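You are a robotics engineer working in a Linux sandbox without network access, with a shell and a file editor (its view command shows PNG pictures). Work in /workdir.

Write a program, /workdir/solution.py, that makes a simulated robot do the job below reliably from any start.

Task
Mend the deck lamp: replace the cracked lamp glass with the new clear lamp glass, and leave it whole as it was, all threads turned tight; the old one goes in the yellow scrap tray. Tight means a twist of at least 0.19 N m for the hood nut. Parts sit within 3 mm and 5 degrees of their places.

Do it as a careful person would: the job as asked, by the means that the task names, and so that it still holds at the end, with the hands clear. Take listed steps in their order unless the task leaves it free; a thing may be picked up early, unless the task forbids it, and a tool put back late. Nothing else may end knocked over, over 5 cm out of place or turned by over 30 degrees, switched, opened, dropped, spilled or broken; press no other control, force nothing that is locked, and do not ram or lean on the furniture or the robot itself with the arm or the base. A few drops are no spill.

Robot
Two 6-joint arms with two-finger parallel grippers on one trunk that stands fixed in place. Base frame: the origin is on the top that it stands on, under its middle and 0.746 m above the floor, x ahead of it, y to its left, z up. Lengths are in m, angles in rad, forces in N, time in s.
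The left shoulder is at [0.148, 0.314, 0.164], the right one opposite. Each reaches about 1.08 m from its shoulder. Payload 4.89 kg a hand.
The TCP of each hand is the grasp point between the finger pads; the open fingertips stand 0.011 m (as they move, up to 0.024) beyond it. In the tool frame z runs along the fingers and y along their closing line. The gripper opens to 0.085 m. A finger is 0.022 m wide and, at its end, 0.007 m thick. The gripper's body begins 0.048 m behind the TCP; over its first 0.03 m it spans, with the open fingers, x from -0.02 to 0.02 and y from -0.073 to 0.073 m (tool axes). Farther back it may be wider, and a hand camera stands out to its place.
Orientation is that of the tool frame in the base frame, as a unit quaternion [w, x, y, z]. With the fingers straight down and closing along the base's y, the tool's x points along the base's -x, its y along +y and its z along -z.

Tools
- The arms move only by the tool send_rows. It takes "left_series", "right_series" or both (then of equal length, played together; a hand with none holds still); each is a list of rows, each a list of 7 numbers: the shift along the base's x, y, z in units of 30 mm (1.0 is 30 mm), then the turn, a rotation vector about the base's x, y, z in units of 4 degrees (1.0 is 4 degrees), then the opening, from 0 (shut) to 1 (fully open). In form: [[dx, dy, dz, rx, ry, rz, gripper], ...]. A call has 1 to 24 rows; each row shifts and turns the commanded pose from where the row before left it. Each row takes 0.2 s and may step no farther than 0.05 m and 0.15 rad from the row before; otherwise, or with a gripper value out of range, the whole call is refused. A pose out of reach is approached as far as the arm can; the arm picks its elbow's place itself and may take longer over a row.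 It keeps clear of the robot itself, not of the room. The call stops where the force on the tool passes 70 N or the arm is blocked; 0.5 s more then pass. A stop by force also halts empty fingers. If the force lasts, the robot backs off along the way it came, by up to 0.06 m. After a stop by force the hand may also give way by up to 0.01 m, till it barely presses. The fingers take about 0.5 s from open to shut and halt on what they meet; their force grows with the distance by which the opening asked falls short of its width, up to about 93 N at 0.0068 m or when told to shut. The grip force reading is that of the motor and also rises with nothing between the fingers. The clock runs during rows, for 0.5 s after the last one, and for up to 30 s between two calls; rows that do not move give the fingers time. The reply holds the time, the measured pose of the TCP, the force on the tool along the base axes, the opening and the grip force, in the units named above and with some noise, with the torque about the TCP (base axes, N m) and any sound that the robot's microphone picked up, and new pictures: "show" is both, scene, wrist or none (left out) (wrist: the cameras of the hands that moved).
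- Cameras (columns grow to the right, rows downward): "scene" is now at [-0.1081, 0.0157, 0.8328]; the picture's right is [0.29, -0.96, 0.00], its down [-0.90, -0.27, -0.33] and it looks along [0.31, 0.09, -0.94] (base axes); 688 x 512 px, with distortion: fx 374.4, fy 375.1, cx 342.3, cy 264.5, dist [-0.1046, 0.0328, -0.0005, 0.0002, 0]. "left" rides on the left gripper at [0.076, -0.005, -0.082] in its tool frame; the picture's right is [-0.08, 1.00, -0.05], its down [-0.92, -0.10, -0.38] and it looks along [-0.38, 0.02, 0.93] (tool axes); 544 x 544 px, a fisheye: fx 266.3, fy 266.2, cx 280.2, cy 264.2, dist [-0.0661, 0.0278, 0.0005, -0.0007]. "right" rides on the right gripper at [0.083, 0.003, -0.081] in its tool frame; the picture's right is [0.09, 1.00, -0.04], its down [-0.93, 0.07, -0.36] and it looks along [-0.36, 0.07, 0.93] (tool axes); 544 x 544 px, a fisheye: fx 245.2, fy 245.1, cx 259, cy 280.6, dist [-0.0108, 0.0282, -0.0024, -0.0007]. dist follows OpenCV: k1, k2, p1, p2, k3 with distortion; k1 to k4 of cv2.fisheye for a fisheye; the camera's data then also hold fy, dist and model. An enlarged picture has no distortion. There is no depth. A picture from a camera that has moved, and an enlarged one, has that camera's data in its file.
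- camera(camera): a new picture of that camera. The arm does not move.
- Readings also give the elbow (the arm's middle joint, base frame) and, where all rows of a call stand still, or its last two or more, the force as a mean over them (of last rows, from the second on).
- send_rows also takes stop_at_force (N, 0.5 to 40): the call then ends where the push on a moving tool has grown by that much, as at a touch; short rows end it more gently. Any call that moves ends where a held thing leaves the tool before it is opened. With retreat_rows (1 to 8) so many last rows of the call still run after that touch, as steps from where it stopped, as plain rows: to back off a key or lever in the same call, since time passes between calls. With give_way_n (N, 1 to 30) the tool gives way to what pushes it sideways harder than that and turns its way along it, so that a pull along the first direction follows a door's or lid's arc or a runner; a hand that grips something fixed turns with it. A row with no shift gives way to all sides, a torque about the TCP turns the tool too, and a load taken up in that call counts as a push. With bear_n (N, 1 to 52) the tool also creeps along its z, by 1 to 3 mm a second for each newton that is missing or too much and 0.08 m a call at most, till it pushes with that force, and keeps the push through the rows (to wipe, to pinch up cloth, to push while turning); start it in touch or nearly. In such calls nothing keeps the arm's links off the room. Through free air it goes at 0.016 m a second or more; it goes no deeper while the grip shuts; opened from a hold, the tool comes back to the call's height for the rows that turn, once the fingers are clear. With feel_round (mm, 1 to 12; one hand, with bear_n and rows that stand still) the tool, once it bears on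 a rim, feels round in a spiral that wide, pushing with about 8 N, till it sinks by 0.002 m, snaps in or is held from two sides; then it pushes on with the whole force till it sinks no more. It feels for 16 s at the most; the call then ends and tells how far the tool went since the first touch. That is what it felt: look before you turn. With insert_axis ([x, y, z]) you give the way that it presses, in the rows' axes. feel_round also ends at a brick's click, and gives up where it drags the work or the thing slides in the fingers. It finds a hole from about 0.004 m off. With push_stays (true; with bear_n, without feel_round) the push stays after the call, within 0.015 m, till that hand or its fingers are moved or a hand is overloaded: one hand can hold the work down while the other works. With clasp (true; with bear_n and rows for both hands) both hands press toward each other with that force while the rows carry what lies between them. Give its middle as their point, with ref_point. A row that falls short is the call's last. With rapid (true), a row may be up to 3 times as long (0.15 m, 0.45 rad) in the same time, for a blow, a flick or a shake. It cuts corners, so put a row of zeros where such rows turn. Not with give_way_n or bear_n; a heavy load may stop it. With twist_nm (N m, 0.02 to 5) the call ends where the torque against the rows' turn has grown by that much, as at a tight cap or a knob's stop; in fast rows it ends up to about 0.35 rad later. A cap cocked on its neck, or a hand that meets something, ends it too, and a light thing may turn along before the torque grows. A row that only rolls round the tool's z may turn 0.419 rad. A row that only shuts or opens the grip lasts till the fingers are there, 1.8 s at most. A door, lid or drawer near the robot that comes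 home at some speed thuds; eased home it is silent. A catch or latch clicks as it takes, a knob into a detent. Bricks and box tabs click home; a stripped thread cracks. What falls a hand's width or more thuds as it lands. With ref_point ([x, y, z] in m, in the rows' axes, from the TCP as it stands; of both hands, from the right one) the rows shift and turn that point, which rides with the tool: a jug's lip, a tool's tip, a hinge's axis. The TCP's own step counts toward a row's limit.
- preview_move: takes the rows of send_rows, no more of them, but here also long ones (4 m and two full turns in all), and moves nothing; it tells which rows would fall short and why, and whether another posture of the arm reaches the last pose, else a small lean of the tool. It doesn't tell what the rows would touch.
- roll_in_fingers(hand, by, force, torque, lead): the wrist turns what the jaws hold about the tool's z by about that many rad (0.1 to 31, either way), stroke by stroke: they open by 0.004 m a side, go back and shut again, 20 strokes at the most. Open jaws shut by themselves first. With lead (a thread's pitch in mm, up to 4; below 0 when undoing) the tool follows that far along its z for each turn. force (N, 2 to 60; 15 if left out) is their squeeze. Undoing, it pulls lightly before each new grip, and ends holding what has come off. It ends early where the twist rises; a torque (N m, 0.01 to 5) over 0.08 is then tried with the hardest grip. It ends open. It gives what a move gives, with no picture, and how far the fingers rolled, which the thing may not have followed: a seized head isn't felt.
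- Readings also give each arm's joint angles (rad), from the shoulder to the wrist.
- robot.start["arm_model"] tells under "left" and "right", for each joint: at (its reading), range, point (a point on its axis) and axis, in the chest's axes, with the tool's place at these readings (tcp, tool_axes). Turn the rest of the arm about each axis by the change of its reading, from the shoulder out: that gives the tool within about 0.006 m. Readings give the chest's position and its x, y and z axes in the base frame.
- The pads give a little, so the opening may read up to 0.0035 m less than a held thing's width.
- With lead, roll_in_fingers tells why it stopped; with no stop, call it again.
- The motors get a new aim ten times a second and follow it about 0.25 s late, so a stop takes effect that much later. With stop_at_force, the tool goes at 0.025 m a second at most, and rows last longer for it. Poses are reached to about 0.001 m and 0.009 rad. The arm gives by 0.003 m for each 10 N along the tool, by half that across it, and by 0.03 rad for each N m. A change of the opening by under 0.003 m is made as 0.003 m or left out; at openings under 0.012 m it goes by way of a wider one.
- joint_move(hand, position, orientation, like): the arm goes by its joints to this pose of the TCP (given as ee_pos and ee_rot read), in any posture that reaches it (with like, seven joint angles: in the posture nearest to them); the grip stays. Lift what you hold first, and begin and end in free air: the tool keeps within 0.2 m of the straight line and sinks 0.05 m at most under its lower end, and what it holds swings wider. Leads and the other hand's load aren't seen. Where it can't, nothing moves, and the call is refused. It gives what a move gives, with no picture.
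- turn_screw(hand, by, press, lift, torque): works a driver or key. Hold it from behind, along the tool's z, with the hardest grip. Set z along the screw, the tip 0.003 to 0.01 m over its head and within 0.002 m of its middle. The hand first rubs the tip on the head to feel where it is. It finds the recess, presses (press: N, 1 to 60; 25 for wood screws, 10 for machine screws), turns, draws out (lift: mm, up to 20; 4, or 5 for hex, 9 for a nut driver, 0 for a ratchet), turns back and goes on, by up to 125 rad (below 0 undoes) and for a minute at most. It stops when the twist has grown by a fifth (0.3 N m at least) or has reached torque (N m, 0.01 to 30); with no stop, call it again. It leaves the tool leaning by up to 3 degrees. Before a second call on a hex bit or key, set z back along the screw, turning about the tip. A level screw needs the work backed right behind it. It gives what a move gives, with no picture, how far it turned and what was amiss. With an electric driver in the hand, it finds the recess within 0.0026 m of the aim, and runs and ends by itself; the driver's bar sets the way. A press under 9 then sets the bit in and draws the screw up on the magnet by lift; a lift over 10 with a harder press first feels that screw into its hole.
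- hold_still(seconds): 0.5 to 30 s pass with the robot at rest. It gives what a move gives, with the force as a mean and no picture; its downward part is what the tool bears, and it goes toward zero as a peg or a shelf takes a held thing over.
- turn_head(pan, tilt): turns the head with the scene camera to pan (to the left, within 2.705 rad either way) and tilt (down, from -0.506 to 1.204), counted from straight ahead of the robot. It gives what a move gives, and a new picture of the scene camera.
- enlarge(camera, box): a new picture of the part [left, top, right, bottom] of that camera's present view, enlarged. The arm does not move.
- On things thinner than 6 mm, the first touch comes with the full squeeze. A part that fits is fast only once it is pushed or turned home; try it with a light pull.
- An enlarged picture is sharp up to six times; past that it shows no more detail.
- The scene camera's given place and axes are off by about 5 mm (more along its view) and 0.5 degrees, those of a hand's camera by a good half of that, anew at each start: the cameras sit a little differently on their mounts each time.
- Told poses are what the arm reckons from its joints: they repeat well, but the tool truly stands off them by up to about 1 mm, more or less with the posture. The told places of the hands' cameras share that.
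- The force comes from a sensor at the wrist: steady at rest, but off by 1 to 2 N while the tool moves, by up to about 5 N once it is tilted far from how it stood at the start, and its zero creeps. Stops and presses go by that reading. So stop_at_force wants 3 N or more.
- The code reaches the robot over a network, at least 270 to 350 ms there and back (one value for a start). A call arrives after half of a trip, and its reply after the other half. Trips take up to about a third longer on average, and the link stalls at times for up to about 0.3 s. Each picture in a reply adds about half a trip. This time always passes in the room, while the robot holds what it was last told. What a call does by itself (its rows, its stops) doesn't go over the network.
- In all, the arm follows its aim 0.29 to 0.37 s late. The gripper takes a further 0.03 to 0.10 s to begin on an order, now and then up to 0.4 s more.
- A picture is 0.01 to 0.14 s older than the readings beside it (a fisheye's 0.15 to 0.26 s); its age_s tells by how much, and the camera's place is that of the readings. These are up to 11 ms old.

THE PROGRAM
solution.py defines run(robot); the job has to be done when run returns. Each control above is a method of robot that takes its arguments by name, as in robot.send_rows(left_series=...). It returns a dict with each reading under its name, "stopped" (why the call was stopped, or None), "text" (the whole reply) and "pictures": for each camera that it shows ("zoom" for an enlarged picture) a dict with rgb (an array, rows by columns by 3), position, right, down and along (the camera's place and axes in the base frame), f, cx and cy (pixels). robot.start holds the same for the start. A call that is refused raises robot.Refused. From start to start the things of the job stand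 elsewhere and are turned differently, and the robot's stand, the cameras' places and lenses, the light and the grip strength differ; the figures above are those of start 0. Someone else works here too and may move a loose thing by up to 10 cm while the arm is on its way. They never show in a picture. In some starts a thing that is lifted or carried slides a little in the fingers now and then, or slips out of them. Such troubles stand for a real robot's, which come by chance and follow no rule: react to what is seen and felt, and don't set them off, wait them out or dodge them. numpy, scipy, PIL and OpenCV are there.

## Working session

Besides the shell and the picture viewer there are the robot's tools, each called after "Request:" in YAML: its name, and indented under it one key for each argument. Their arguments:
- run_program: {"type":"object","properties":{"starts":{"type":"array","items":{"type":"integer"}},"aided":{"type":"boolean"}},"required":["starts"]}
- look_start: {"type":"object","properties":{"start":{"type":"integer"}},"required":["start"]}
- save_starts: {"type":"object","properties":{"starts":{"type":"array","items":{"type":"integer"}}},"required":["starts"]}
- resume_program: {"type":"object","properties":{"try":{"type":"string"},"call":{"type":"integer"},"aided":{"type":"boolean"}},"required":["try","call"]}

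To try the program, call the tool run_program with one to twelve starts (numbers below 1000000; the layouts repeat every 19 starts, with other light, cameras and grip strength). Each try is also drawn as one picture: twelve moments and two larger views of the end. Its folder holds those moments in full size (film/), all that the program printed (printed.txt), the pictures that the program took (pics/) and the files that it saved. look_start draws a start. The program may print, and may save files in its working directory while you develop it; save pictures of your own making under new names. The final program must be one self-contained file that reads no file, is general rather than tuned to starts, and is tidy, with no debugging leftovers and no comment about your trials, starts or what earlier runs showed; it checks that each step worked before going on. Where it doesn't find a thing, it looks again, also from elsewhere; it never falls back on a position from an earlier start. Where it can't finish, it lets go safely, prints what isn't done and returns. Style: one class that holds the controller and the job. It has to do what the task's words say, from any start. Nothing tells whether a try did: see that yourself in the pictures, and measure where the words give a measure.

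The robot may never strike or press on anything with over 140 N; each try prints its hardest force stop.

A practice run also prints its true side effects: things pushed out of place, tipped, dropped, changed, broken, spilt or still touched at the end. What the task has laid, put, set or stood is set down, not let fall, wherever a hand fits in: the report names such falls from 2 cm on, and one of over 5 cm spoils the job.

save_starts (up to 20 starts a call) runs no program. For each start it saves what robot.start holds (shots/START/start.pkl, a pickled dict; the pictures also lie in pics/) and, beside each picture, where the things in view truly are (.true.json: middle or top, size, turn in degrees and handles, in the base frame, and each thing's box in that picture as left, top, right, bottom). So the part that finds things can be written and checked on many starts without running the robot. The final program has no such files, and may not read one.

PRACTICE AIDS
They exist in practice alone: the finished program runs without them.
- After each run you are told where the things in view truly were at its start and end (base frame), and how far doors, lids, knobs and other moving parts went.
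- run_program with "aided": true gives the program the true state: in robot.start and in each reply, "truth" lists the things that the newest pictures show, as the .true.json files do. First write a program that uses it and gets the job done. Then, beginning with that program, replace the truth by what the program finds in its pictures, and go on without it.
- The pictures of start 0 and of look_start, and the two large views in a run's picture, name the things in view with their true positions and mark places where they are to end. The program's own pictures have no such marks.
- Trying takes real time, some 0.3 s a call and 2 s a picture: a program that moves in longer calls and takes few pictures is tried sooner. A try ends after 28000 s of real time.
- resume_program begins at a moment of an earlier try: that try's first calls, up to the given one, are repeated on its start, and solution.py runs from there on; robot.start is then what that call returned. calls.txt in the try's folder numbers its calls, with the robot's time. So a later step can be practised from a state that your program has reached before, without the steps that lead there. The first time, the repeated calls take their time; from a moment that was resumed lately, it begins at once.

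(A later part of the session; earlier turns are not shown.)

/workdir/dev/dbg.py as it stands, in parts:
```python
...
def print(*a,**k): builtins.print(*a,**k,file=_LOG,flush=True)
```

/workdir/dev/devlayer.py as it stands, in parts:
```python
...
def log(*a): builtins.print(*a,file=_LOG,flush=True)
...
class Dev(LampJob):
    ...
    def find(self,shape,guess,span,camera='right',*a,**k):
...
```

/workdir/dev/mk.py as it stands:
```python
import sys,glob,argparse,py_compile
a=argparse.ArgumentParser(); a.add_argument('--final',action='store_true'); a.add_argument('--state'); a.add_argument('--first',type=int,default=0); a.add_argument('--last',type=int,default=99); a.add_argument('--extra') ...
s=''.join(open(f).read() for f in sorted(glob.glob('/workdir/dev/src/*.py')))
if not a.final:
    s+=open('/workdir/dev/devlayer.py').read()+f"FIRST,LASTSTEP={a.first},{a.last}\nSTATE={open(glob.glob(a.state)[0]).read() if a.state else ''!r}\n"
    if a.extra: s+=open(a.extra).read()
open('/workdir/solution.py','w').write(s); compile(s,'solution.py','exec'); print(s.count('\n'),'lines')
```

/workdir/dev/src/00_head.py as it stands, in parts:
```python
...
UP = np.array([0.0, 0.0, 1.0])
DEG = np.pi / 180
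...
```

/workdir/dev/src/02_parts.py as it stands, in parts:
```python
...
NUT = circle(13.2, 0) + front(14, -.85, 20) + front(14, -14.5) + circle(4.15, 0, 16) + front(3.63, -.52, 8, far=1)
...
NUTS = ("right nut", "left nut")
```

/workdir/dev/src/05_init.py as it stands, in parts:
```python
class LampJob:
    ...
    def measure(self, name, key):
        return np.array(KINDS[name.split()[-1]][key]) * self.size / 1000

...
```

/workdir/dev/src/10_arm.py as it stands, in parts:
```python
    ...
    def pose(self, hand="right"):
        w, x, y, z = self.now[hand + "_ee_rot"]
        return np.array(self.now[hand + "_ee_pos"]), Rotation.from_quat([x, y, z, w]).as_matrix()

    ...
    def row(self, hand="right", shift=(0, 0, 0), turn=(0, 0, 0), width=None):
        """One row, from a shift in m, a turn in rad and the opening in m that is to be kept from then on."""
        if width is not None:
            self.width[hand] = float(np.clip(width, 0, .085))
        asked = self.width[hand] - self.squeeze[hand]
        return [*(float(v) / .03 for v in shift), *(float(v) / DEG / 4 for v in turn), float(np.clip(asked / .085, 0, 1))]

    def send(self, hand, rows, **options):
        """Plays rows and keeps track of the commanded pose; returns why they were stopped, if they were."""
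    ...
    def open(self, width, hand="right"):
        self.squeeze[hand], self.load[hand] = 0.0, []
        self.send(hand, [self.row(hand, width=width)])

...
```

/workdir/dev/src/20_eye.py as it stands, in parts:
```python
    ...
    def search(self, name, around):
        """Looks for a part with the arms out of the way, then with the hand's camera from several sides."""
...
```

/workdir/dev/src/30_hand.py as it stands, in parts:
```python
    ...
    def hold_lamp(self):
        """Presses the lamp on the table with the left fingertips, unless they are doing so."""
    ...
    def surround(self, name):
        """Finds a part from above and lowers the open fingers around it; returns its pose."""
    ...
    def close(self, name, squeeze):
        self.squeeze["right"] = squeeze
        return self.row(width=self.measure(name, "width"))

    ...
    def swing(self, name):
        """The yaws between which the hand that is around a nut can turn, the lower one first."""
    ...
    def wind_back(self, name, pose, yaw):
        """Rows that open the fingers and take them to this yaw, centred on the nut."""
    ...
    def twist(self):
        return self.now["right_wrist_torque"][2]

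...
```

Request:
run_program:
  starts: [19,31,21,22,24,29,20,23,30,32,33,35]
  aided: true

```text
start 19: the program ran to its end; ended at 1161 s after 537 calls; force stops 0; side effects: none; picture: runs/033_start19/film.png
truly, at the start (base frame, m): clear lamp glass middle [0.023, 0.291, 0.032], turned -46.0 degrees; lamp hood middle [0.024, 0.153, 0.136], turned -84.0 degrees; hood nut middle [0.017, 0.207, 0.126], turned -84.0 degrees; hood nut middle [0.03, 0.098, 0.126], turned -84.0 degrees; cracked lamp glass middle [0.024, 0.152, 0.076], turned -83.0 degrees; yellow scrap tray top [0.171, -0.118, -0.002], turned -91.0 degrees
truly, at the end (base frame, m): clear lamp glass middle [0.038, 0.126, 0.076], turned 17.0 degrees; lamp hood middle [0.038, 0.127, 0.136], turned -87.0 degrees; hood nut middle [0.034, 0.181, 0.126], turned 55.0 degrees; hood nut middle [0.041, 0.071, 0.126], turned -175.0 degrees; cracked lamp glass middle [0.168, -0.115, 0.036], turned -65.0 degrees
The lamp is mended and the cracked glass is in the tray.

start 31: the program ran to its end; ended at 1056 s after 473 calls; force stops 0; side effects: none; picture: runs/033_start31/film.png
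truly, at the start (base frame, m): clear lamp glass middle [0.107, 0.297, 0.033], turned -59.0 degrees; lamp hood middle [0.136, 0.151, 0.136], turned -89.0 degrees; hood nut middle [0.135, 0.205, 0.127], turned -89.0 degrees; hood nut middle [0.138, 0.096, 0.127], turned -89.0 degrees; cracked lamp glass middle [0.136, 0.151, 0.076], turned -89.0 degrees; yellow scrap tray top [0.089, -0.147, -0.001], turned -83.0 degrees; leaflet middle [0.47, 0.209, 0.118], turned -107.0 degrees; deck lamp middle [0.136, 0.151, 0.064], turned -89.0 degrees
truly, at the end (base frame, m): clear lamp glass middle [0.138, 0.147, 0.076], turned -106.0 degrees; lamp hood middle [0.139, 0.148, 0.136], turned -92.0 degrees; hood nut middle [0.141, 0.201, 0.127], turned 113.0 degrees; hood nut middle [0.136, 0.092, 0.127], turned 123.0 degrees; cracked lamp glass middle [0.084, -0.144, 0.037], turned -110.0 degrees; yellow scrap tray top [0.089, -0.147, -0.001], turned -83.0 degrees
The lamp is mended and the cracked glass is in the tray.

start 21: the program ran to its end; ended at 1153 s after 542 calls; force stops 0; side effects: none; picture: runs/033_start21/film.png
truly, at the start (base frame, m): clear lamp glass middle [0.262, 0.318, 0.037], turned -65.0 degrees; lamp hood middle [0.137, 0.129, 0.146], turned -94.0 degrees; hood nut middle [0.142, 0.187, 0.136], turned -94.0 degrees; hood nut middle [0.133, 0.072, 0.136], turned -94.0 degrees; cracked lamp glass middle [0.137, 0.129, 0.083], turned -94.0 degrees; yellow scrap tray top [0.177, -0.057, 0.002], turned -97.0 degrees; leaflet middle [0.427, 0.07, 0.14], turned -102.0 degrees; scrap tray middle [0.177, -0.057, 0.014], turned -97.0 degrees; deck lamp middle [0.137, 0.129, 0.07], turned -94.0 degrees
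truly, at the end (base frame, m): clear lamp glass middle [0.138, 0.129, 0.083], turned -69.0 degrees; lamp hood middle [0.139, 0.129, 0.146], turned -94.0 degrees; hood nut middle [0.143, 0.186, 0.136], turned -128.0 degrees; hood nut middle [0.134, 0.071, 0.136], turned 96.0 degrees; cracked lamp glass middle [0.172, -0.056, 0.042], turned -88.0 degrees; yellow scrap tray top [0.177, -0.057, 0.002], turned -97.0 degrees; deck lamp middle [0.139, 0.129, 0.07], turned -94.0 degrees; scrap tray middle [0.177, -0.057, 0.014], turned -97.0 degrees; leaflet middle [0.427, 0.07, 0.14], turned -102.0 degrees
Stopped: the right nut does not get tight. Not done: try the right nut once more; take the hands away.

start 22: the program ran to its end; ended at 963 s after 456 calls; force stops 0; side effects: none; picture: runs/033_start22/film.png
truly, at the start (base frame, m): clear lamp glass middle [0.142, 0.208, 0.04], turned -124.0 degrees; lamp hood middle [0.137, 0.054, 0.154], turned -91.0 degrees; hood nut middle [0.138, 0.115, 0.143], turned -91.0 degrees; hood nut middle [0.137, -0.006, 0.143], turned -91.0 degrees; cracked lamp glass middle [0.137, 0.054, 0.088], turned -91.0 degrees; yellow scrap tray top [0.095, -0.238, 0.003], turned -105.0 degrees; leaflet middle [0.476, 0.133, 0.123], turned -91.0 degrees
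truly, at the end (base frame, m): clear lamp glass middle [0.139, 0.054, 0.088], turned -154.0 degrees; lamp hood middle [0.138, 0.054, 0.154], turned -90.0 degrees; hood nut middle [0.139, 0.115, 0.143], turned 108.0 degrees; hood nut middle [0.138, -0.006, 0.143], turned 100.0 degrees; cracked lamp glass middle [0.085, -0.208, 0.044], turned -89.0 degrees; yellow scrap tray top [0.095, -0.238, 0.003], turned -105.0 degrees
The lamp is mended and the cracked glass is in the tray.

start 24: the program ran to its end; ended at 1154 s after 516 calls; force stops 0; side effects: none; picture: runs/033_start24/film.png
truly, at the start (base frame, m): clear lamp glass middle [0.076, 0.186, 0.034], turned -101.0 degrees; lamp hood middle [0.142, 0.046, 0.141], turned -94.0 degrees; hood nut middle [0.147, 0.103, 0.131], turned -94.0 degrees; hood nut middle [0.138, -0.011, 0.131], turned -94.0 degrees; cracked lamp glass middle [0.142, 0.046, 0.079], turned -94.0 degrees; yellow scrap tray top [0.124, -0.188, -0.001], turned -88.0 degrees; leaflet middle [0.372, 0.068, 0.126], turned -100.0 degrees
truly, at the end (base frame, m): clear lamp glass middle [0.143, 0.044, 0.079], turned -107.0 degrees; lamp hood middle [0.143, 0.045, 0.141], turned -95.0 degrees; hood nut middle [0.148, 0.101, 0.131], turned -35.0 degrees; hood nut middle [0.138, -0.012, 0.131], turned -174.0 degrees; cracked lamp glass middle [0.124, -0.184, 0.038], turned -80.0 degrees
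The lamp is mended and the cracked glass is in the tray.

start 29: the program ran to its end; ended at 1032 s after 449 calls; force stops 0; side effects: none; picture: runs/033_start29/film.png
truly, at the start (base frame, m): clear lamp glass middle [0.237, 0.158, 0.037], turned -116.0 degrees; lamp hood middle [0.151, 0.033, 0.14], turned -96.0 degrees; hood nut middle [0.156, 0.087, 0.13], turned -96.0 degrees; hood nut middle [0.145, -0.022, 0.13], turned -96.0 degrees; cracked lamp glass middle [0.151, 0.033, 0.08], turned -96.0 degrees; yellow scrap tray top [0.109, -0.202, 0.003], turned -128.0 degrees; leaflet middle [0.437, 0.025, 0.129], turned -107.0 degrees
truly, at the end (base frame, m): clear lamp glass middle [0.151, 0.028, 0.08], turned -128.0 degrees; lamp hood middle [0.15, 0.028, 0.14], turned -102.0 degrees; hood nut middle [0.161, 0.08, 0.13], turned 66.0 degrees; hood nut middle [0.139, -0.026, 0.13], turned -160.0 degrees; cracked lamp glass middle [0.096, -0.184, 0.041], turned -90.0 degrees; yellow scrap tray top [0.109, -0.202, 0.003], turned -128.0 degrees
The lamp is mended and the cracked glass is in the tray.

start 20: the program ran to its end; ended at 996 s after 444 calls; force stops 0; side effects: none; picture: runs/033_start20/film.png
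truly, at the start (base frame, m): clear lamp glass middle [0.157, 0.331, 0.039], turned -136.0 degrees; lamp hood middle [0.164, 0.126, 0.151], turned -96.0 degrees; hood nut middle [0.171, 0.185, 0.14], turned -96.0 degrees; hood nut middle [0.157, 0.067, 0.14], turned -96.0 degrees; cracked lamp glass middle [0.164, 0.126, 0.086], turned -96.0 degrees; yellow scrap tray top [0.168, -0.135, 0.002], turned -78.0 degrees; leaflet middle [0.491, 0.193, 0.133], turned -100.0 degrees
truly, at the end (base frame, m): clear lamp glass middle [0.165, 0.123, 0.086], turned -173.0 degrees; lamp hood middle [0.166, 0.124, 0.151], turned -96.0 degrees; hood nut middle [0.172, 0.183, 0.14], turned 101.0 degrees; hood nut middle [0.159, 0.065, 0.14], turned 13.0 degrees; cracked lamp glass middle [0.164, -0.136, 0.043], turned -90.0 degrees; yellow scrap tray top [0.168, -0.135, 0.002], turned -78.0 degrees
The lamp is mended and the cracked glass is in the tray.

start 23: the program ran to its end; ended at 999 s after 453 calls; force stops 0; side effects: none; picture: runs/033_start23/film.png
truly, at the start (base frame, m): clear lamp glass middle [0.187, 0.347, 0.041], turned -91.0 degrees; lamp hood middle [0.145, 0.147, 0.159], turned -91.0 degrees; hood nut middle [0.146, 0.209, 0.148], turned -91.0 degrees; hood nut middle [0.145, 0.085, 0.148], turned -91.0 degrees; cracked lamp glass middle [0.145, 0.147, 0.091], turned -91.0 degrees; yellow scrap tray top [0.142, -0.143, 0.003], turned -91.0 degrees; leaflet middle [0.444, 0.144, 0.122], turned -91.0 degrees; deck lamp middle [0.145, 0.147, 0.076], turned -91.0 degrees; scrap tray middle [0.142, -0.143, 0.014], turned -91.0 degrees
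truly, at the end (base frame, m): clear lamp glass middle [0.148, 0.148, 0.091], turned -119.0 degrees; lamp hood middle [0.148, 0.148, 0.159], turned -88.0 degrees; hood nut middle [0.146, 0.211, 0.148], turned -158.0 degrees; hood nut middle [0.151, 0.086, 0.148], turned -158.0 degrees; cracked lamp glass middle [0.144, -0.145, 0.046], turned -90.0 degrees; yellow scrap tray top [0.142, -0.143, 0.003], turned -91.0 degrees
The lamp is mended and the cracked glass is in the tray.

start 30: the program ran to its end; ended at 1108 s after 496 calls; force stops 0; side effects: none; picture: runs/033_start30/film.png
truly, at the start (base frame, m): clear lamp glass middle [0.199, 0.217, 0.032], turned -83.0 degrees; lamp hood middle [0.15, 0.027, 0.144], turned -93.0 degrees; hood nut middle [0.153, 0.087, 0.134], turned -93.0 degrees; hood nut middle [0.147, -0.033, 0.134], turned -93.0 degrees; cracked lamp glass middle [0.15, 0.027, 0.079], turned -93.0 degrees; yellow scrap tray top [0.115, -0.228, -0.006], turned -118.0 degrees; leaflet middle [0.386, 0.059, 0.125], turned -87.0 degrees
truly, at the end (base frame, m): clear lamp glass middle [0.152, 0.024, 0.079], turned -89.0 degrees; lamp hood middle [0.152, 0.025, 0.144], turned -92.0 degrees; hood nut middle [0.155, 0.085, 0.134], turned 92.0 degrees; hood nut middle [0.149, -0.034, 0.134], turned 92.0 degrees; cracked lamp glass middle [0.096, -0.204, 0.035], turned -119.0 degrees; yellow scrap tray top [0.115, -0.228, -0.006], turned -118.0 degrees
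The lamp is mended and the cracked glass is in the tray.

start 32: the program ran to its end; ended at 1064 s after 487 calls; force stops 0; side effects: none; picture: runs/033_start32/film.png
truly, at the start (base frame, m): clear lamp glass middle [0.186, 0.341, 0.036], turned -92.0 degrees; lamp hood middle [0.14, 0.142, 0.152], turned -92.0 degrees; hood nut middle [0.142, 0.204, 0.141], turned -92.0 degrees; hood nut middle [0.138, 0.081, 0.141], turned -92.0 degrees; cracked lamp glass middle [0.14, 0.142, 0.085], turned -92.0 degrees; yellow scrap tray top [0.131, -0.147, -0.003], turned -92.0 degrees; leaflet middle [0.438, 0.133, 0.13], turned -92.0 degrees; deck lamp middle [0.14, 0.142, 0.07], turned -92.0 degrees
truly, at the end (base frame, m): clear lamp glass middle [0.142, 0.14, 0.085], turned -124.0 degrees; lamp hood middle [0.142, 0.14, 0.152], turned -92.0 degrees; hood nut middle [0.144, 0.202, 0.141], turned -76.0 degrees; hood nut middle [0.139, 0.078, 0.141], turned 10.0 degrees; cracked lamp glass middle [0.136, -0.148, 0.039], turned -100.0 degrees; yellow scrap tray top [0.129, -0.148, -0.003], turned -92.0 degrees; deck lamp middle [0.142, 0.14, 0.07], turned -93.0 degrees; scrap tray middle [0.129, -0.148, 0.007], turned -92.0 degrees; leaflet middle [0.438, 0.133, 0.13], turned -92.0 degrees
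Stopped: the right nut does not get tight. Not done: try the right nut once more; take the hands away.

start 33: the program ran to its end; ended at 1302 s after 577 calls; force stops 0; side effects: none; picture: runs/033_start33/film.png
truly, at the start (base frame, m): clear lamp glass middle [0.082, 0.29, 0.029], turned -122.0 degrees; lamp hood middle [0.14, 0.143, 0.133], turned -90.0 degrees; hood nut middle [0.141, 0.198, 0.123], turned -90.0 degrees; hood nut middle [0.14, 0.087, 0.123], turned -90.0 degrees; cracked lamp glass middle [0.14, 0.143, 0.073], turned -90.0 degrees; yellow scrap tray top [0.166, -0.035, -0.005], turned -93.0 degrees; leaflet middle [0.425, 0.096, 0.114], turned -72.0 degrees; scrap tray middle [0.166, -0.035, 0.007], turned -93.0 degrees; deck lamp middle [0.14, 0.143, 0.06], turned -90.0 degrees
truly, at the end (base frame, m): clear lamp glass middle [0.144, 0.145, 0.073], turned -105.0 degrees; lamp hood middle [0.145, 0.145, 0.133], turned -87.0 degrees; hood nut middle [0.142, 0.2, 0.124], turned 126.0 degrees; hood nut middle [0.148, 0.09, 0.124], turned -48.0 degrees; cracked lamp glass middle [0.164, -0.032, 0.033], turned -89.0 degrees; yellow scrap tray top [0.166, -0.035, -0.005], turned -93.0 degrees
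The lamp is mended and the cracked glass is in the tray.

start 35: the program ran to its end; ended at 1064 s after 485 calls; force stops 0; side effects: none; picture: runs/033_start35/film.png
truly, at the start (base frame, m): clear lamp glass middle [0.213, 0.354, 0.032], turned -76.0 degrees; lamp hood middle [0.091, 0.142, 0.141], turned -90.0 degrees; hood nut middle [0.092, 0.2, 0.131], turned -90.0 degrees; hood nut middle [0.091, 0.085, 0.131], turned -90.0 degrees; cracked lamp glass middle [0.091, 0.141, 0.078], turned -91.0 degrees; yellow scrap tray top [0.184, -0.104, -0.003], turned -82.0 degrees; leaflet middle [0.39, 0.279, 0.119], turned -99.0 degrees; scrap tray middle [0.184, -0.104, 0.009], turned -82.0 degrees; deck lamp middle [0.091, 0.142, 0.065], turned -90.0 degrees
truly, at the end (base frame, m): clear lamp glass middle [0.094, 0.14, 0.078], turned -91.0 degrees; lamp hood middle [0.094, 0.139, 0.141], turned -90.0 degrees; hood nut middle [0.094, 0.197, 0.131], turned 69.0 degrees; hood nut middle [0.094, 0.082, 0.131], turned -145.0 degrees; cracked lamp glass middle [0.184, -0.105, 0.037], turned -80.0 degrees; yellow scrap tray top [0.184, -0.104, -0.003], turned -82.0 degrees
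The lamp is mended and the cracked glass is in the tray.
```

```bash
cd /workdir/dev; cat > tw.py <<'E'
import sys,glob,re
for d in sorted(glob.glob(f'/workdir/runs/{sys.argv[1]}_start*'),key=lambda d:int(d.split('start')[-1])):
    out=''; on=False
    for l in open(d+'/log.txt'):
        if l.startswith('=== 1') and l[5].isdigit() and int(l[4:6])>10 and int(l[4:6])<14: out+='\n   '+l[4:6]+':'; on=True; last=''
        if not on: continue
        m=re.search(r'FIND NUT.* y(-?\d+) t',l)
        if m:
            if last=='t': out+=f' y{m[1]} |'
            y=m[1]; last='f'
        m=re.search(r'tighten.shift r .* T(\S+) w(\S+) g(\d+) (.*)',l)
        if m:
            if last!='t': out+=f' y{y} g{m[3]}:' if not out.endswith('|') else f' g{m[3]}:'
            out+=f' {float(m[1])*100:.0f}'+('!' if m[4].strip() else ''); last='t'
    print(d.split('_')[-1],out)
E
python3 tw.py 033
```

```text
start19 
   11: y-167 g24: 17 13 12 4 17 y-169 | g33: 25 11 14 7 5 y-171 | g42: 40 37 y-173 |
   12: y61 g23: 14 9 6 20 28 y59 | g32: 25 18 13 5 19 y58 | g42: 35 35 y55 |
   13: y-173 g19: 5 34 39 y-175 |
start20 
   11: y30 g39: 13 18 29 35 36 y16 |
   12: y105 g30: 26 36 42 y101 |
   13: y16 g29: 29 48 55 y13 |
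start21 
   11: y106 g22: -4 17 29 36 29 y103 | g31: -2 -11 12 37 42 y100 |
   12: y-119 g22: -6 13 28 33 35 y-122 | g32: -2 -8 7 29 40 y-125 | g39: 1 -7 -13 18 37 y-125 | g53: 2 -8 -10 13 39 y-125 | g68: -14 -5 -22 17 41 y-126 |
   13: y98 g27: 4 2 0 -7 10 y98 | g26: 1 -3 -7 20 33 y97 | g33: 1 -3 -11 17 40 y97 | g39: 1 -5 -14 18 43 y97 | g53: 2 -6 -12 15 37 y97 | g67: -18 -9 -20 16 46 y96 |
start22 
   11: y104 g31: 15 6 7 40 43 y101 |
   12: y116 g25: 26 38 49 y108 |
   13: y101 g32: 20 14 11 4 33 y101 | g42: 26 19 12 4 35 y101 | g48: 28 20 14 2 33 y101 | g65: 37 7 14 -1 21 y101 | g68: 42 -1 20 0 42 y100 |
start23 
   11: y-152 g27: 32 43 44 y-157 |
   12: y-152 g28: 29 35 46 y-158 |
   13: y-158 g31: -8 33 51 y-158 |
start24 
   11: y-168 g32: 3 -2 18 19 33 y-172 | g41: 14 5 -3 1 30 y-172 | g66: 24 11 2 -10 24 y-173 | g66: 26 15 8 -3 27 y-174 | g58: 25 16 -3 -9 24 y-174 |
   12: y-29 g26: 26 34 41 y-35 |
   13: y-174 g39: 15 10 1 -5 26 y-174 | g41: 10 10 5 -13 28 y-174 | g66: 23 14 4 -9 27 y-174 | g66: 25 18 4 0 36 y-174 | g57: 25 15 6 -2 35 y-174 |
start29 
   11: y-137 g60: 19 24 25 47 52 y-149 |
   12: y84 g60: 19 15 20 35 25 y71 | g57: 37 47 y66 |
   13: y-153 g50: 23 46 67 y-160 |
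start30 
   11: y108 g32: 10 20 26 33 41 y98 |
   12: y105 g41: 16 8 -1 21 29 y102 | g55: 32 -4 12 2 9 y100 | g71: 35 27 39 y93 |
   13: y96 g47: 31 24 18 10 -9 y96 | g61: 39 44 y92 |
start31 
   11: y141 g59: 22 28 23 22 13 y135 | g74: 40 33 y130 |
   12: y128 g59: 17 21 24 33 52 y114 |
   13: y128 g62: 49 49 y123 |
start32 
   11: y17 g24: 9 30 34 41 y11 |
   12: y-73 g24: 6 33 42 y-75 |
   13: y11 g30: 5 0 -6 21 45 y11 | g32: 6 0 -7 18 48 y11 | g52: 4 -3 -12 16 49 y11 | g53: 3 -3 -14 16 44 y11 | g45: 5 -18 -15 10 47 y10 |
start33 
   11: y-36 g30: 23 19 15 11 8 y-39 | g37: 26 25 25 17 15 y-43 | g50: 38 45 y-48 |
   12: y130 g30: 37 38 y126 |
   13: y-48 g32: 40 36 y-49 |
start35 
   11: y-134 g19: 23 27 22 21 16 y-139 | g25: 32 36 y-144 |
   12: y80 g19: 22 24 31 27 27 y73 | g20: 38 38 y69 |
   13: y-143 g20: 32 27 28 25 23 y-144 | g25: 42 37 y-145 |
```

```bash
cd /workdir/dev; grep -n "roll_in_fingers" *.py | cut -c1-200; cat > x_tw.py <<'E'
def post(self):
    name=NUTS[0]
    self.hold_lamp(); pose=self.surround(name); yaws=self.swing(name)
    def ny():
        self.find(NUT,pose,[.002,.002,.002],count=300)
        c=min([t for t in self.truth if 'nut' in t['name']],key=lambda t:np.linalg.norm(t['centre'][:2]-pose[:2])); return c['yaw']
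    def hy(): R=self.pose()[1]; return np.degrees(np.arctan2(-R[1,0],-R[0,0]))
    def go(sign,lim,sq,far=16):
        self.send('right',self.wind_back(name,pose,yaws.mean()+self.random.uniform(-.2,.2))+[self.close(name,sq)]); a=hy(); t0=self.twist()
        st=self.send('right',[self.row(turn=sign*DEG*UP)]*far,twist_nm=lim); b=hy(); t=self.twist(); g=self.now['right_grasp_force']
        self.open(self.measure(name,'width')+.008)
        log('TW',sign,lim,sq,'g',g,'hand %.1f'%(b-a),'T',t0,t,'nut',ny(),st[:110]); return st
    log('TW start',ny())
    for sq in (.005,.007):
        for lim in (.12,.2,.28,.36,.44,.55,.7):
            if not go(1,lim,sq,22): break
        for lim in (.06,.06,.1,.15,.2,.25,.3,.35,.4,.45,.5):
            go(-1,lim,sq)
E
python3 mk.py --last 4 --extra x_tw.py
```

```text
x4.py:14:        self.call('roll_in_fingers',hand='right',by=1.0,force=20,torque=.35); self.log('roll'); self.truth('right')
x4.py:15:        self.call('roll_in_fingers',hand='right',by=1.0,force=20,torque=.6); self.log('roll'); self.truth('right')
x4.py:16:        self.call('roll_in_fingers',hand='right',by=1.0,force=20,torque=1.0); self.log('roll'); self.truth('right')
1393 lines
```

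Request:
run_program:
  starts: [21,24,32,35]
  aided: true

```text
start 21: the program ran to its end; ended at 356 s after 172 calls; force stops 0; side effects: dl tank is still touched; picture: runs/034_start21/film.png
truly, at the start (base frame, m): clear lamp glass middle [0.262, 0.318, 0.037], turned -65.0 degrees; lamp hood middle [0.137, 0.129, 0.146], turned -94.0 degrees; hood nut middle [0.142, 0.187, 0.136], turned -94.0 degrees; hood nut middle [0.133, 0.072, 0.136], turned -94.0 degrees; cracked lamp glass middle [0.137, 0.129, 0.083], turned -94.0 degrees; yellow scrap tray top [0.177, -0.057, 0.002], turned -97.0 degrees; leaflet middle [0.427, 0.07, 0.14], turned -102.0 degrees; scrap tray middle [0.177, -0.057, 0.014], turned -97.0 degrees; deck lamp middle [0.137, 0.129, 0.07], turned -94.0 degrees
truly, at the end (base frame, m): clear lamp glass middle [0.262, 0.318, 0.037], turned -65.0 degrees; lamp hood middle [0.138, 0.128, 0.146], turned -95.0 degrees; hood nut middle [0.143, 0.186, 0.136], turned -94.0 degrees; hood nut middle [0.133, 0.071, 0.136], turned -93.0 degrees; cracked lamp glass middle [0.138, 0.128, 0.083], turned -95.0 degrees; yellow scrap tray top [0.177, -0.057, 0.002], turned -97.0 degrees; deck lamp middle [0.138, 0.128, 0.07], turned -95.0 degrees; scrap tray middle [0.177, -0.057, 0.014], turned -97.0 degrees; leaflet middle [0.427, 0.07, 0.14], turned -102.0 degrees
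The lamp is mended and the cracked glass is in the tray.

start 24: the program ran to its end; ended at 307 s after 159 calls; force stops 0; side effects: dl tank is still touched; picture: runs/034_start24/film.png
truly, at the start (base frame, m): clear lamp glass middle [0.076, 0.186, 0.034], turned -101.0 degrees; lamp hood middle [0.142, 0.046, 0.141], turned -94.0 degrees; hood nut middle [0.147, 0.103, 0.131], turned -94.0 degrees; hood nut middle [0.138, -0.011, 0.131], turned -94.0 degrees; cracked lamp glass middle [0.142, 0.046, 0.079], turned -94.0 degrees; yellow scrap tray top [0.124, -0.188, -0.001], turned -88.0 degrees; leaflet middle [0.372, 0.068, 0.126], turned -100.0 degrees
truly, at the end (base frame, m): clear lamp glass middle [0.076, 0.186, 0.034], turned -101.0 degrees; lamp hood middle [0.142, 0.045, 0.141], turned -96.0 degrees; hood nut middle [0.148, 0.101, 0.131], turned -96.0 degrees; hood nut middle [0.136, -0.012, 0.131], turned -107.0 degrees; cracked lamp glass middle [0.142, 0.045, 0.079], turned -96.0 degrees; yellow scrap tray top [0.124, -0.188, -0.001], turned -88.0 degrees; deck lamp middle [0.142, 0.045, 0.066], turned -96.0 degrees; scrap tray middle [0.124, -0.188, 0.009], turned -88.0 degrees; leaflet middle [0.372, 0.068, 0.126], turned -100.0 degrees
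The lamp is mended and the cracked glass is in the tray.

start 32: the program ran to its end; ended at 328 s after 163 calls; force stops 0; side effects: dl tank is still touched; picture: runs/034_start32/film.png
truly, at the start (base frame, m): clear lamp glass middle [0.186, 0.341, 0.036], turned -92.0 degrees; lamp hood middle [0.14, 0.142, 0.152], turned -92.0 degrees; hood nut middle [0.142, 0.204, 0.141], turned -92.0 degrees; hood nut middle [0.138, 0.081, 0.141], turned -92.0 degrees; cracked lamp glass middle [0.14, 0.142, 0.085], turned -92.0 degrees; yellow scrap tray top [0.131, -0.147, -0.003], turned -92.0 degrees; leaflet middle [0.438, 0.133, 0.13], turned -92.0 degrees; deck lamp middle [0.14, 0.142, 0.07], turned -92.0 degrees
truly, at the end (base frame, m): clear lamp glass middle [0.186, 0.341, 0.036], turned -92.0 degrees; lamp hood middle [0.14, 0.14, 0.152], turned -92.0 degrees; hood nut middle [0.143, 0.202, 0.141], turned -92.0 degrees; hood nut middle [0.138, 0.079, 0.141], turned -93.0 degrees; cracked lamp glass middle [0.14, 0.14, 0.084], turned -93.0 degrees; yellow scrap tray top [0.131, -0.147, -0.003], turned -92.0 degrees; deck lamp middle [0.14, 0.14, 0.07], turned -92.0 degrees; scrap tray middle [0.131, -0.147, 0.007], turned -92.0 degrees; leaflet middle [0.438, 0.133, 0.13], turned -92.0 degrees
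The lamp is mended and the cracked glass is in the tray.

start 35: the program ran to its end; ended at 301 s after 158 calls; force stops 0; side effects: dl tank is still touched; picture: runs/034_start35/film.png
truly, at the start (base frame, m): clear lamp glass middle [0.213, 0.354, 0.032], turned -76.0 degrees; lamp hood middle [0.091, 0.142, 0.141], turned -90.0 degrees; hood nut middle [0.092, 0.2, 0.131], turned -90.0 degrees; hood nut middle [0.091, 0.085, 0.131], turned -90.0 degrees; cracked lamp glass middle [0.091, 0.141, 0.078], turned -91.0 degrees; yellow scrap tray top [0.184, -0.104, -0.003], turned -82.0 degrees; leaflet middle [0.39, 0.279, 0.119], turned -99.0 degrees; scrap tray middle [0.184, -0.104, 0.009], turned -82.0 degrees; deck lamp middle [0.091, 0.142, 0.065], turned -90.0 degrees
truly, at the end (base frame, m): clear lamp glass middle [0.213, 0.354, 0.032], turned -76.0 degrees; lamp hood middle [0.092, 0.141, 0.141], turned -91.0 degrees; hood nut middle [0.092, 0.199, 0.131], turned -91.0 degrees; hood nut middle [0.091, 0.084, 0.131], turned -100.0 degrees; cracked lamp glass middle [0.092, 0.14, 0.078], turned -91.0 degrees; yellow scrap tray top [0.184, -0.104, -0.003], turned -82.0 degrees; deck lamp middle [0.092, 0.141, 0.065], turned -91.0 degrees; scrap tray middle [0.184, -0.104, 0.009], turned -82.0 degrees; leaflet middle [0.39, 0.279, 0.119], turned -99.0 degrees
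The lamp is mended and the cracked glass is in the tray.
```

```bash
cd /workdir/runs; grep -m1 "TW.*stopped" 034_start21/log.txt; for s in 21 24 32 35; do echo $s; grep "^TW" 034_start$s/log.txt | sed 's/stopped in row/S/; s/(right hand).*//'; done
```

```text
TW 1 0.12 0.005 g 30.6 hand 0.6 T 0.13 0.24 nut -94.0 stopped in row 3 (right hand): the torque grew by the amount asked; the commanded pose is now the measured one
21
TW start -94.0
TW 1 0.12 0.005 g 30.6 hand 0.6 T 0.13 0.24 nut -94.0 S 3 
TW 1 0.2 0.005 g 34.3 hand 0.9 T -0.01 0.22 nut -94.0 S 3 
TW 1 0.28 0.005 g 24.8 hand 21.8 T 0.01 0.1 nut -94.0 
TW -1 0.06 0.005 g 28.8 hand -0.2 T 0.08 -0.04 nut -94.0 S 2 
TW -1 0.06 0.005 g 27.6 hand -0.2 T 0.11 -0.05 nut -94.0 S 2 
TW -1 0.1 0.005 g 25.3 hand -16.2 T 0.08 0.0 nut -94.0 
TW -1 0.15 0.005 g 29.9 hand -0.2 T 0.06 -0.06 nut -94.0 S 2 
TW -1 0.2 0.005 g 20.3 hand -11.7 T -0.18 -0.06 nut -94.0 S 14 
TW -1 0.25 0.005 g 21.2 hand -13.8 T 0.02 -0.04 nut -94.0 S 15 
TW -1 0.3 0.005 g 29.8 hand -16.1 T 0.12 0.08 nut -94.0 
TW -1 0.35 0.005 g 31.8 hand -15.9 T -0.02 0.01 nut -95.0 
TW -1 0.4 0.005 g 28.5 hand -15.9 T 0.04 0.05 nut -95.0 
TW -1 0.45 0.005 g 21.3 hand -14.8 T -0.04 0.34 nut -95.0 
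TW -1 0.5 0.005 g 25.1 hand -15.7 T -0.06 0.21 nut -95.0 
TW 1 0.12 0.007 g 41.6 hand 0.6 T -0.15 0.23 nut -95.0 S 2 
TW 1 0.2 0.007 g 32.9 hand 13.7 T 0.08 0.13 nut -95.0 S 16 
TW 1 0.28 0.007 g 37.2 hand 21.0 T -0.06 0.1 nut -95.0 S 22 
TW 1 0.36 0.007 g 37.5 hand 18.7 T 0.18 0.05 nut -94.0 S 20 
TW 1 0.44 0.007 g 40.2 hand 22.4 T -0.05 0.12 nut -94.0 
TW -1 0.06 0.007 g 38.0 hand -14.2 T -0.12 -0.16 nut -94.0 S 16 
TW -1 0.06 0.007 g 41.2 hand -1.1 T -0.17 -0.34 nut -93.0 S 3 
TW -1 0.1 0.007 g 41.6 hand -0.6 T 0.02 -0.19 nut -93.0 S 3 
TW -1 0.15 0.007 g 42.2 hand -0.6 T 0.16 -0.22 nut -93.0 S 3 
TW -1 0.2 0.007 g 41.1 hand -0.1 T 0.07 -0.01 nut -93.0 S 2 
TW -1 0.25 0.007 g 37.7 hand -15.5 T 0.07 0.07 nut -93.0 S 16 
TW -1 0.3 0.007 g 37.7 hand -15.6 T 0.05 0.24 nut -93.0 
TW -1 0.35 0.007 g 39.3 hand -16.6 T 0.17 -0.19 nut -93.0 
TW -1 0.4 0.007 g 37.6 hand -15.7 T -0.02 0.11 nut -93.0 
TW -1 0.45 0.007 g 41.0 hand -16.4 T 0.03 -0.09 nut -93.0 
TW -1 0.5 0.007 g 37.1 hand -15.7 T -0.06 -0.03 nut -93.0 
24
TW start -94.0
TW 1 0.12 0.005 g 30.6 hand 19.2 T 0.04 0.18 nut -94.0 S 21 
TW 1 0.2 0.005 g 44.9 hand 21.8 T 0.05 -0.03 nut -73.0 
TW -1 0.06 0.005 g 26.3 hand -11.0 T 0.02 -0.08 nut -83.0 S 13 
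TW -1 0.06 0.005 g 30.2 hand -1.6 T -0.06 -0.04 nut -83.0 S 4 
TW -1 0.1 0.005 g 31.7 hand -9.8 T 0.04 -0.08 nut -84.0 S 12 
TW -1 0.15 0.005 g 27.4 hand -8.6 T -0.05 -0.1 nut -85.0 S 10 
TW -1 0.2 0.005 g 45.3 hand -1.9 T -0.03 0.0 nut -86.0 S 3 
TW -1 0.25 0.005 g 39.7 hand -4.7 T 0.04 0.01 nut -90.0 S 6 
TW -1 0.3 0.005 g 37.6 hand -15.7 T -0.19 0.12 nut -92.0 
TW -1 0.35 0.005 g 39.8 hand -0.7 T -0.17 -0.21 nut -93.0 S 3 
TW -1 0.4 0.005 g 35.3 hand -15.6 T 0.15 0.08 nut -94.0 
TW -1 0.45 0.005 g 31.4 hand -15.5 T 0.09 0.2 nut -94.0 
TW -1 0.5 0.005 g 39.9 hand -15.5 T 0.19 0.26 nut -96.0 
TW 1 0.12 0.007 g 67.3 hand 0.7 T -0.33 0.42 nut -95.0 S 2 
TW 1 0.2 0.007 g 67.4 hand 1.1 T -0.06 0.29 nut -94.0 S 3 
TW 1 0.28 0.007 g 40.7 hand 21.6 T 0.02 -0.27 nut -90.0 
TW -1 0.06 0.007 g 58.5 hand -1.0 T -0.17 -0.23 nut -89.0 S 3 
TW -1 0.06 0.007 g 67.2 hand -0.5 T -0.05 -0.15 nut -89.0 S 2 
TW -1 0.1 0.007 g 67.2 hand -0.5 T 0.22 -0.18 nut -89.0 S 3 
TW -1 0.15 0.007 g 67.4 hand -0.6 T -0.22 -0.19 nut -90.0 S 3 
TW -1 0.2 0.007 g 66.7 hand -1.0 T 0.25 -0.07 nut -90.0 S 3 
TW -1 0.25 0.007 g 40.5 hand -8.3 T -0.08 -0.24 nut -90.0 S 10 
TW -1 0.3 0.007 g 40.5 hand -12.4 T -0.22 -0.25 nut -91.0 S 14 
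TW -1 0.35 0.007 g 66.6 hand -1.5 T 0.02 -0.18 nut -92.0 S 3 
TW -1 0.4 0.007 g 67.0 hand -1.5 T 0.24 -0.16 nut -94.0 S 3 
TW -1 0.45 0.007 g 66.8 hand -1.8 T 0.21 -0.03 nut -96.0 S 3 
TW -1 0.5 0.007 g 67.9 hand -14.6 T 0.23 0.72 nut -107.0 
32
TW start -92.0
TW 1 0.12 0.005 g 32.3 hand 0.8 T -0.03 0.3 nut -92.0 S 3 
TW 1 0.2 0.005 g 28.9 hand 21.9 T 0.08 0.03 nut -91.0 
TW -1 0.06 0.005 g 24.3 hand -13.8 T -0.07 -0.22 nut -91.0 S 16 
TW -1 0.06 0.005 g 30.9 hand -0.8 T -0.12 -0.28 nut -91.0 S 2 
TW -1 0.1 0.005 g 32.7 hand -0.3 T 0.13 -0.15 nut -91.0 S 2 
TW -1 0.15 0.005 g 31.9 hand -0.5 T 0.04 -0.28 nut -91.0 S 3 
TW -1 0.2 0.005 g 24.4 hand -16.1 T -0.11 -0.13 nut -91.0 
TW -1 0.25 0.005 g 24.8 hand -15.8 T -0.09 -0.07 nut -91.0 
TW -1 0.3 0.005 g 21.8 hand -13.2 T -0.02 -0.01 nut -91.0 S 15 
TW -1 0.35 0.005 g 27.1 hand -15.9 T 0.12 -0.1 nut -91.0 
TW -1 0.4 0.005 g 25.8 hand -16.0 T -0.1 -0.11 nut -91.0 
TW -1 0.45 0.005 g 23.6 hand -15.8 T -0.12 0.07 nut -91.0 
TW -1 0.5 0.005 g 23.5 hand -15.9 T 0.01 -0.1 nut -91.0 
TW 1 0.12 0.007 g 49.1 hand 0.2 T 0.0 0.07 nut -91.0 S 2 
TW 1 0.2 0.007 g 54.3 hand 0.6 T 0.09 0.3 nut -91.0 S 3 
TW 1 0.28 0.007 g 49.5 hand 0.4 T 0.04 0.09 nut -90.0 S 3 
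TW 1 0.36 0.007 g 53.8 hand 22.3 T -0.06 0.0 nut -69.0 
TW -1 0.06 0.007 g 32.8 hand -12.0 T 0.02 -0.05 nut -84.0 S 14 
TW -1 0.06 0.007 g 37.0 hand -5.2 T 0.01 -0.04 nut -84.0 S 7 
TW -1 0.1 0.007 g 36.2 hand -13.8 T -0.04 0.05 nut -85.0 S 15 
TW -1 0.15 0.007 g 31.0 hand -15.9 T 0.04 0.22 nut -88.0 
TW -1 0.2 0.007 g 54.0 hand -0.6 T 0.14 -0.15 nut -87.0 S 3 
TW -1 0.25 0.007 g 32.0 hand -16.0 T 0.09 -0.13 nut -88.0 
TW -1 0.3 0.007 g 31.4 hand -14.1 T -0.08 -0.12 nut -89.0 S 16 
TW -1 0.35 0.007 g 31.5 hand -15.7 T 0.14 0.0 nut -89.0 
TW -1 0.4 0.007 g 54.5 hand -3.1 T -0.09 -0.04 nut -92.0 S 4 
TW -1 0.45 0.007 g 48.8 hand -16.0 T 0.12 -0.05 nut -92.0 
TW -1 0.5 0.007 g 51.1 hand -16.2 T 0.08 0.02 nut -93.0 
35
TW start -90.0
TW 1 0.12 0.005 g 19.0 hand 0.6 T 0.02 0.15 nut -90.0 S 2 
TW 1 0.2 0.005 g 18.2 hand 22.1 T -0.04 -0.03 nut -68.0 
TW -1 0.06 0.005 g 18.2 hand -8.1 T -0.03 0.04 nut -76.0 S 10 
TW -1 0.06 0.005 g 19.1 hand -1.4 T -0.04 -0.05 nut -77.0 S 3 
TW -1 0.1 0.005 g 17.6 hand -10.3 T -0.04 -0.02 nut -83.0 S 11 
TW -1 0.15 0.005 g 19.2 hand -4.9 T 0.0 -0.03 nut -88.0 S 7 
TW -1 0.2 0.005 g 17.9 hand -12.0 T -0.01 -0.18 nut -89.0 S 14 
TW -1 0.25 0.005 g 18.4 hand -10.7 T -0.02 -0.22 nut -90.0 S 12 
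TW -1 0.3 0.005 g 18.9 hand -15.9 T 0.01 0.0 nut -90.0 
TW -1 0.35 0.005 g 17.7 hand -16.1 T 0.01 0.02 nut -91.0 
TW -1 0.4 0.005 g 18.8 hand -16.1 T -0.04 0.07 nut -91.0 
TW -1 0.45 0.005 g 20.9 hand -15.6 T 0.0 0.13 nut -93.0 
TW -1 0.5 0.005 g 19.0 hand -15.7 T 0.2 0.14 nut -93.0 
TW 1 0.12 0.007 g 32.1 hand 0.6 T -0.01 0.15 nut -92.0 S 2 
TW 1 0.2 0.007 g 32.1 hand 0.9 T -0.03 0.26 nut -93.0 S 3 
TW 1 0.28 0.007 g 32.1 hand 22.0 T -0.1 -0.02 nut -71.0 
TW -1 0.06 0.007 g 24.5 hand -13.3 T 0.0 -0.07 nut -82.0 S 16 
TW -1 0.06 0.007 g 32.4 hand -2.8 T 0.06 -0.06 nut -85.0 S 4 
TW -1 0.1 0.007 g 28.1 hand -0.7 T -0.01 -0.13 nut -84.0 S 3 
TW -1 0.15 0.007 g 31.6 hand -3.7 T 0.0 -0.2 nut -88.0 S 5 
TW -1 0.2 0.007 g 31.9 hand -1.9 T -0.01 -0.04 nut -90.0 S 3 
TW -1 0.25 0.007 g 32.2 hand -1.9 T -0.08 -0.02 nut -92.0 S 3 
TW -1 0.3 0.007 g 30.5 hand -15.8 T -0.12 0.16 nut -95.0 
TW -1 0.35 0.007 g 32.9 hand -3.8 T -0.1 -0.28 nut -98.0 S 6 
TW -1 0.4 0.007 g 31.6 hand -0.4 T 0.0 -0.1 nut -98.0 S 3 
TW -1 0.45 0.007 g 31.9 hand -15.5 T -0.09 0.21 nut -100.0 
TW -1 0.5 0.007 g 30.1 hand -15.8 T 0.11 0.19 nut -100.0 
```

```bash
cd /workdir; cat dev/x4.py; grep -l "roll_in_fingers" runs/*/calls.txt; for d in $(grep -l "roll_in_fingers" runs/*/calls.txt); do d=$(dirname $d); ls $d | head -20; grep -n -i -A3 "roll" $d/printed.txt | cut -c1-330 | head -40; done
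```

```text
    def job(self):
        D=.028*.954
        self.truth('right'); self.zoom(self.pose()[0]-.015*UP,60)
        for dz,dy in ((.003,0),(.003,0),(-.006,45),(0,20),(-.002,-20)):
            self.open(D+.008); self.shift('right',dz*UP,dy*DEG*UP)
            for sq in (.004,.02):
                self.close(D,sq); self.samples(f'dz {dz} dy {dy} sq {sq}',5)
            self.truth('right'); self.zoom(self.pose()[0]-.015*UP,60)
        self.open(D+.008); self.shift('right',.002*UP,35*DEG*UP)
        self.close(D,.02)
        self.send('right',[self.row('right',[0,0,0],-2*DEG*UP)]*24,twist_nm=.3); self.log('twist'); self.samples('after',5); self.truth('right')
        self.open(D+.008); self.truth('right')
        self.call('roll_in_fingers',hand='right',by=1.0,force=20,torque=.35); self.log('roll'); self.truth('right')
        self.call('roll_in_fingers',hand='right',by=1.0,force=20,torque=.6); self.log('roll'); self.truth('right')
        self.call('roll_in_fingers',hand='right',by=1.0,force=20,torque=1.0); self.log('roll'); self.truth('right')

def run(robot):
    LampJob(robot).job()
runs/005_start4/calls.txt
runs/017_start11/calls.txt
calls.txt
film.png
printed.txt
solution.py
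7:   >> fingers rolled: -3.142
8-   >> strokes: 3
9:[56.1] roll right p=[0.1446 0.085  0.1684] rv=[ 0.25  0.13 89.51] F=[0.6, 0.0, -0.1] T=[0.01, 0.09, 0.0] w=0.0417 g=0.1 q=[1.138, 0.103, 0.0, 1.934, 2.039, 1.566, -0.422] stop=None
10-time: 56.1
11-left_ee_pos: [-0.2116, 0.3388, 0.5899]
12-left_ee_rot: [-0.001, 0.922, 0.388, 0.0]
--
32:fingers rolled: -3.142
33-strokes: 3
34:dict_keys(['stopped', 'text', 'time', 'left_ee_pos', 'left_ee_rot', 'left_force', 'left_mean force', 'left_wrist_torque', 'left_gripper_width', 'left_grasp_force', 'left_joint angles', 'left_elbow', 'right_ee_pos', 'right_ee_rot', 'right_force', 'right_mean force', 'right_wrist_torque', 'right_gripper_width', 'right_grasp_for
35-       lamp hood [0.13, 0.147, 0.159] -76.0 0
36-       hood nut [0.115, 0.208, 0.148] -76.0 0
37-       hood nut [0.144, 0.087, 0.149] 89.0 0
38:   >> fingers rolled: -3.142
39-   >> strokes: 3
40:[81.1] roll right p=[0.1444 0.0858 0.1692] rv=[ 0.51  0.38 89.35] F=[0.1, 0.0, 0.1] T=[0.0, 0.02, 0.01] w=0.0417 g=0.1 q=[1.136, 0.105, 0.0, 1.929, 2.03, 1.56, -0.422] stop=None
41-       lamp hood [0.129, 0.146, 0.159] -76.0 0
42-       hood nut [0.114, 0.207, 0.148] -76.0 0
43-       hood nut [0.144, 0.085, 0.149] -91.0 0
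44:   >> fingers rolled: -3.142
45-   >> strokes: 3
46:[107.3] roll right p=[0.1445 0.0857 0.1697] rv=[ 0.13  0.64 89.67] F=[0.5, -0.3, 0.3] T=[0.04, 0.06, 0.0] w=0.0417 g=0.2 q=[1.138, 0.106, 0.0, 1.923, 2.021, 1.566, -0.428] stop=None
47-       lamp hood [0.129, 0.146, 0.159] -76.0 0
48-       hood nut [0.114, 0.206, 0.148] -76.0 0
49-       hood nut [0.144, 0.085, 0.15] 90.0 0
50:   >> fingers rolled: -3.142
51-   >> strokes: 3
52:[132.2] roll right p=[0.1444 0.0845 0.1703] rv=[ 0.25  1.27 89.83] F=[0.2, 0.1, 0.8] T=[-0.01, 0.01, -0.01] w=0.0417 g=0.0 q=[1.134, 0.108, 0.0, 1.918, 2.007, 1.56, -0.435] stop=None
53-       lamp hood [0.129, 0.145, 0.159] -76.0 0
54-       hood nut [0.114, 0.206, 0.148] -76.0 0
55-       hood nut [0.144, 0.085, 0.15] -90.0 0
56:   >> fingers rolled: -3.142
57-   >> strokes: 3
58:[157.1] roll right p=[0.1437 0.0848 0.1711] rv=[-0.13  1.91 89.99] F=[0.3, 0.2, 0.3] T=[-0.02, 0.02, 0.0] w=0.0417 g=0.1 q=[1.138, 0.112, 0.0, 1.909, 1.991, 1.564, -0.433] stop=None
59-       lamp hood [0.128, 0.144, 0.159] -76.0 0
60-       hood nut [0.113, 0.205, 0.148] -76.0 0
61-       hood nut [0.143, 0.084, 0.151] 91.0 0
62:   >> fingers rolled: -3.142
63-   >> strokes: 3
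64:[182.3] roll right p=[0.1431 0.0848 0.1716] rv=[-0.76  1.91 89.99] F=[0.4, 0.1, 0.6] T=[-0.01, 0.04, 0.01] w=0.0417 g=0.0 q=[1.143, 0.113, 0.0, 1.904, 1.984, 1.573, -0.426] stop=None
calls.txt
film.png
log.txt
printed.txt
solution.py
```

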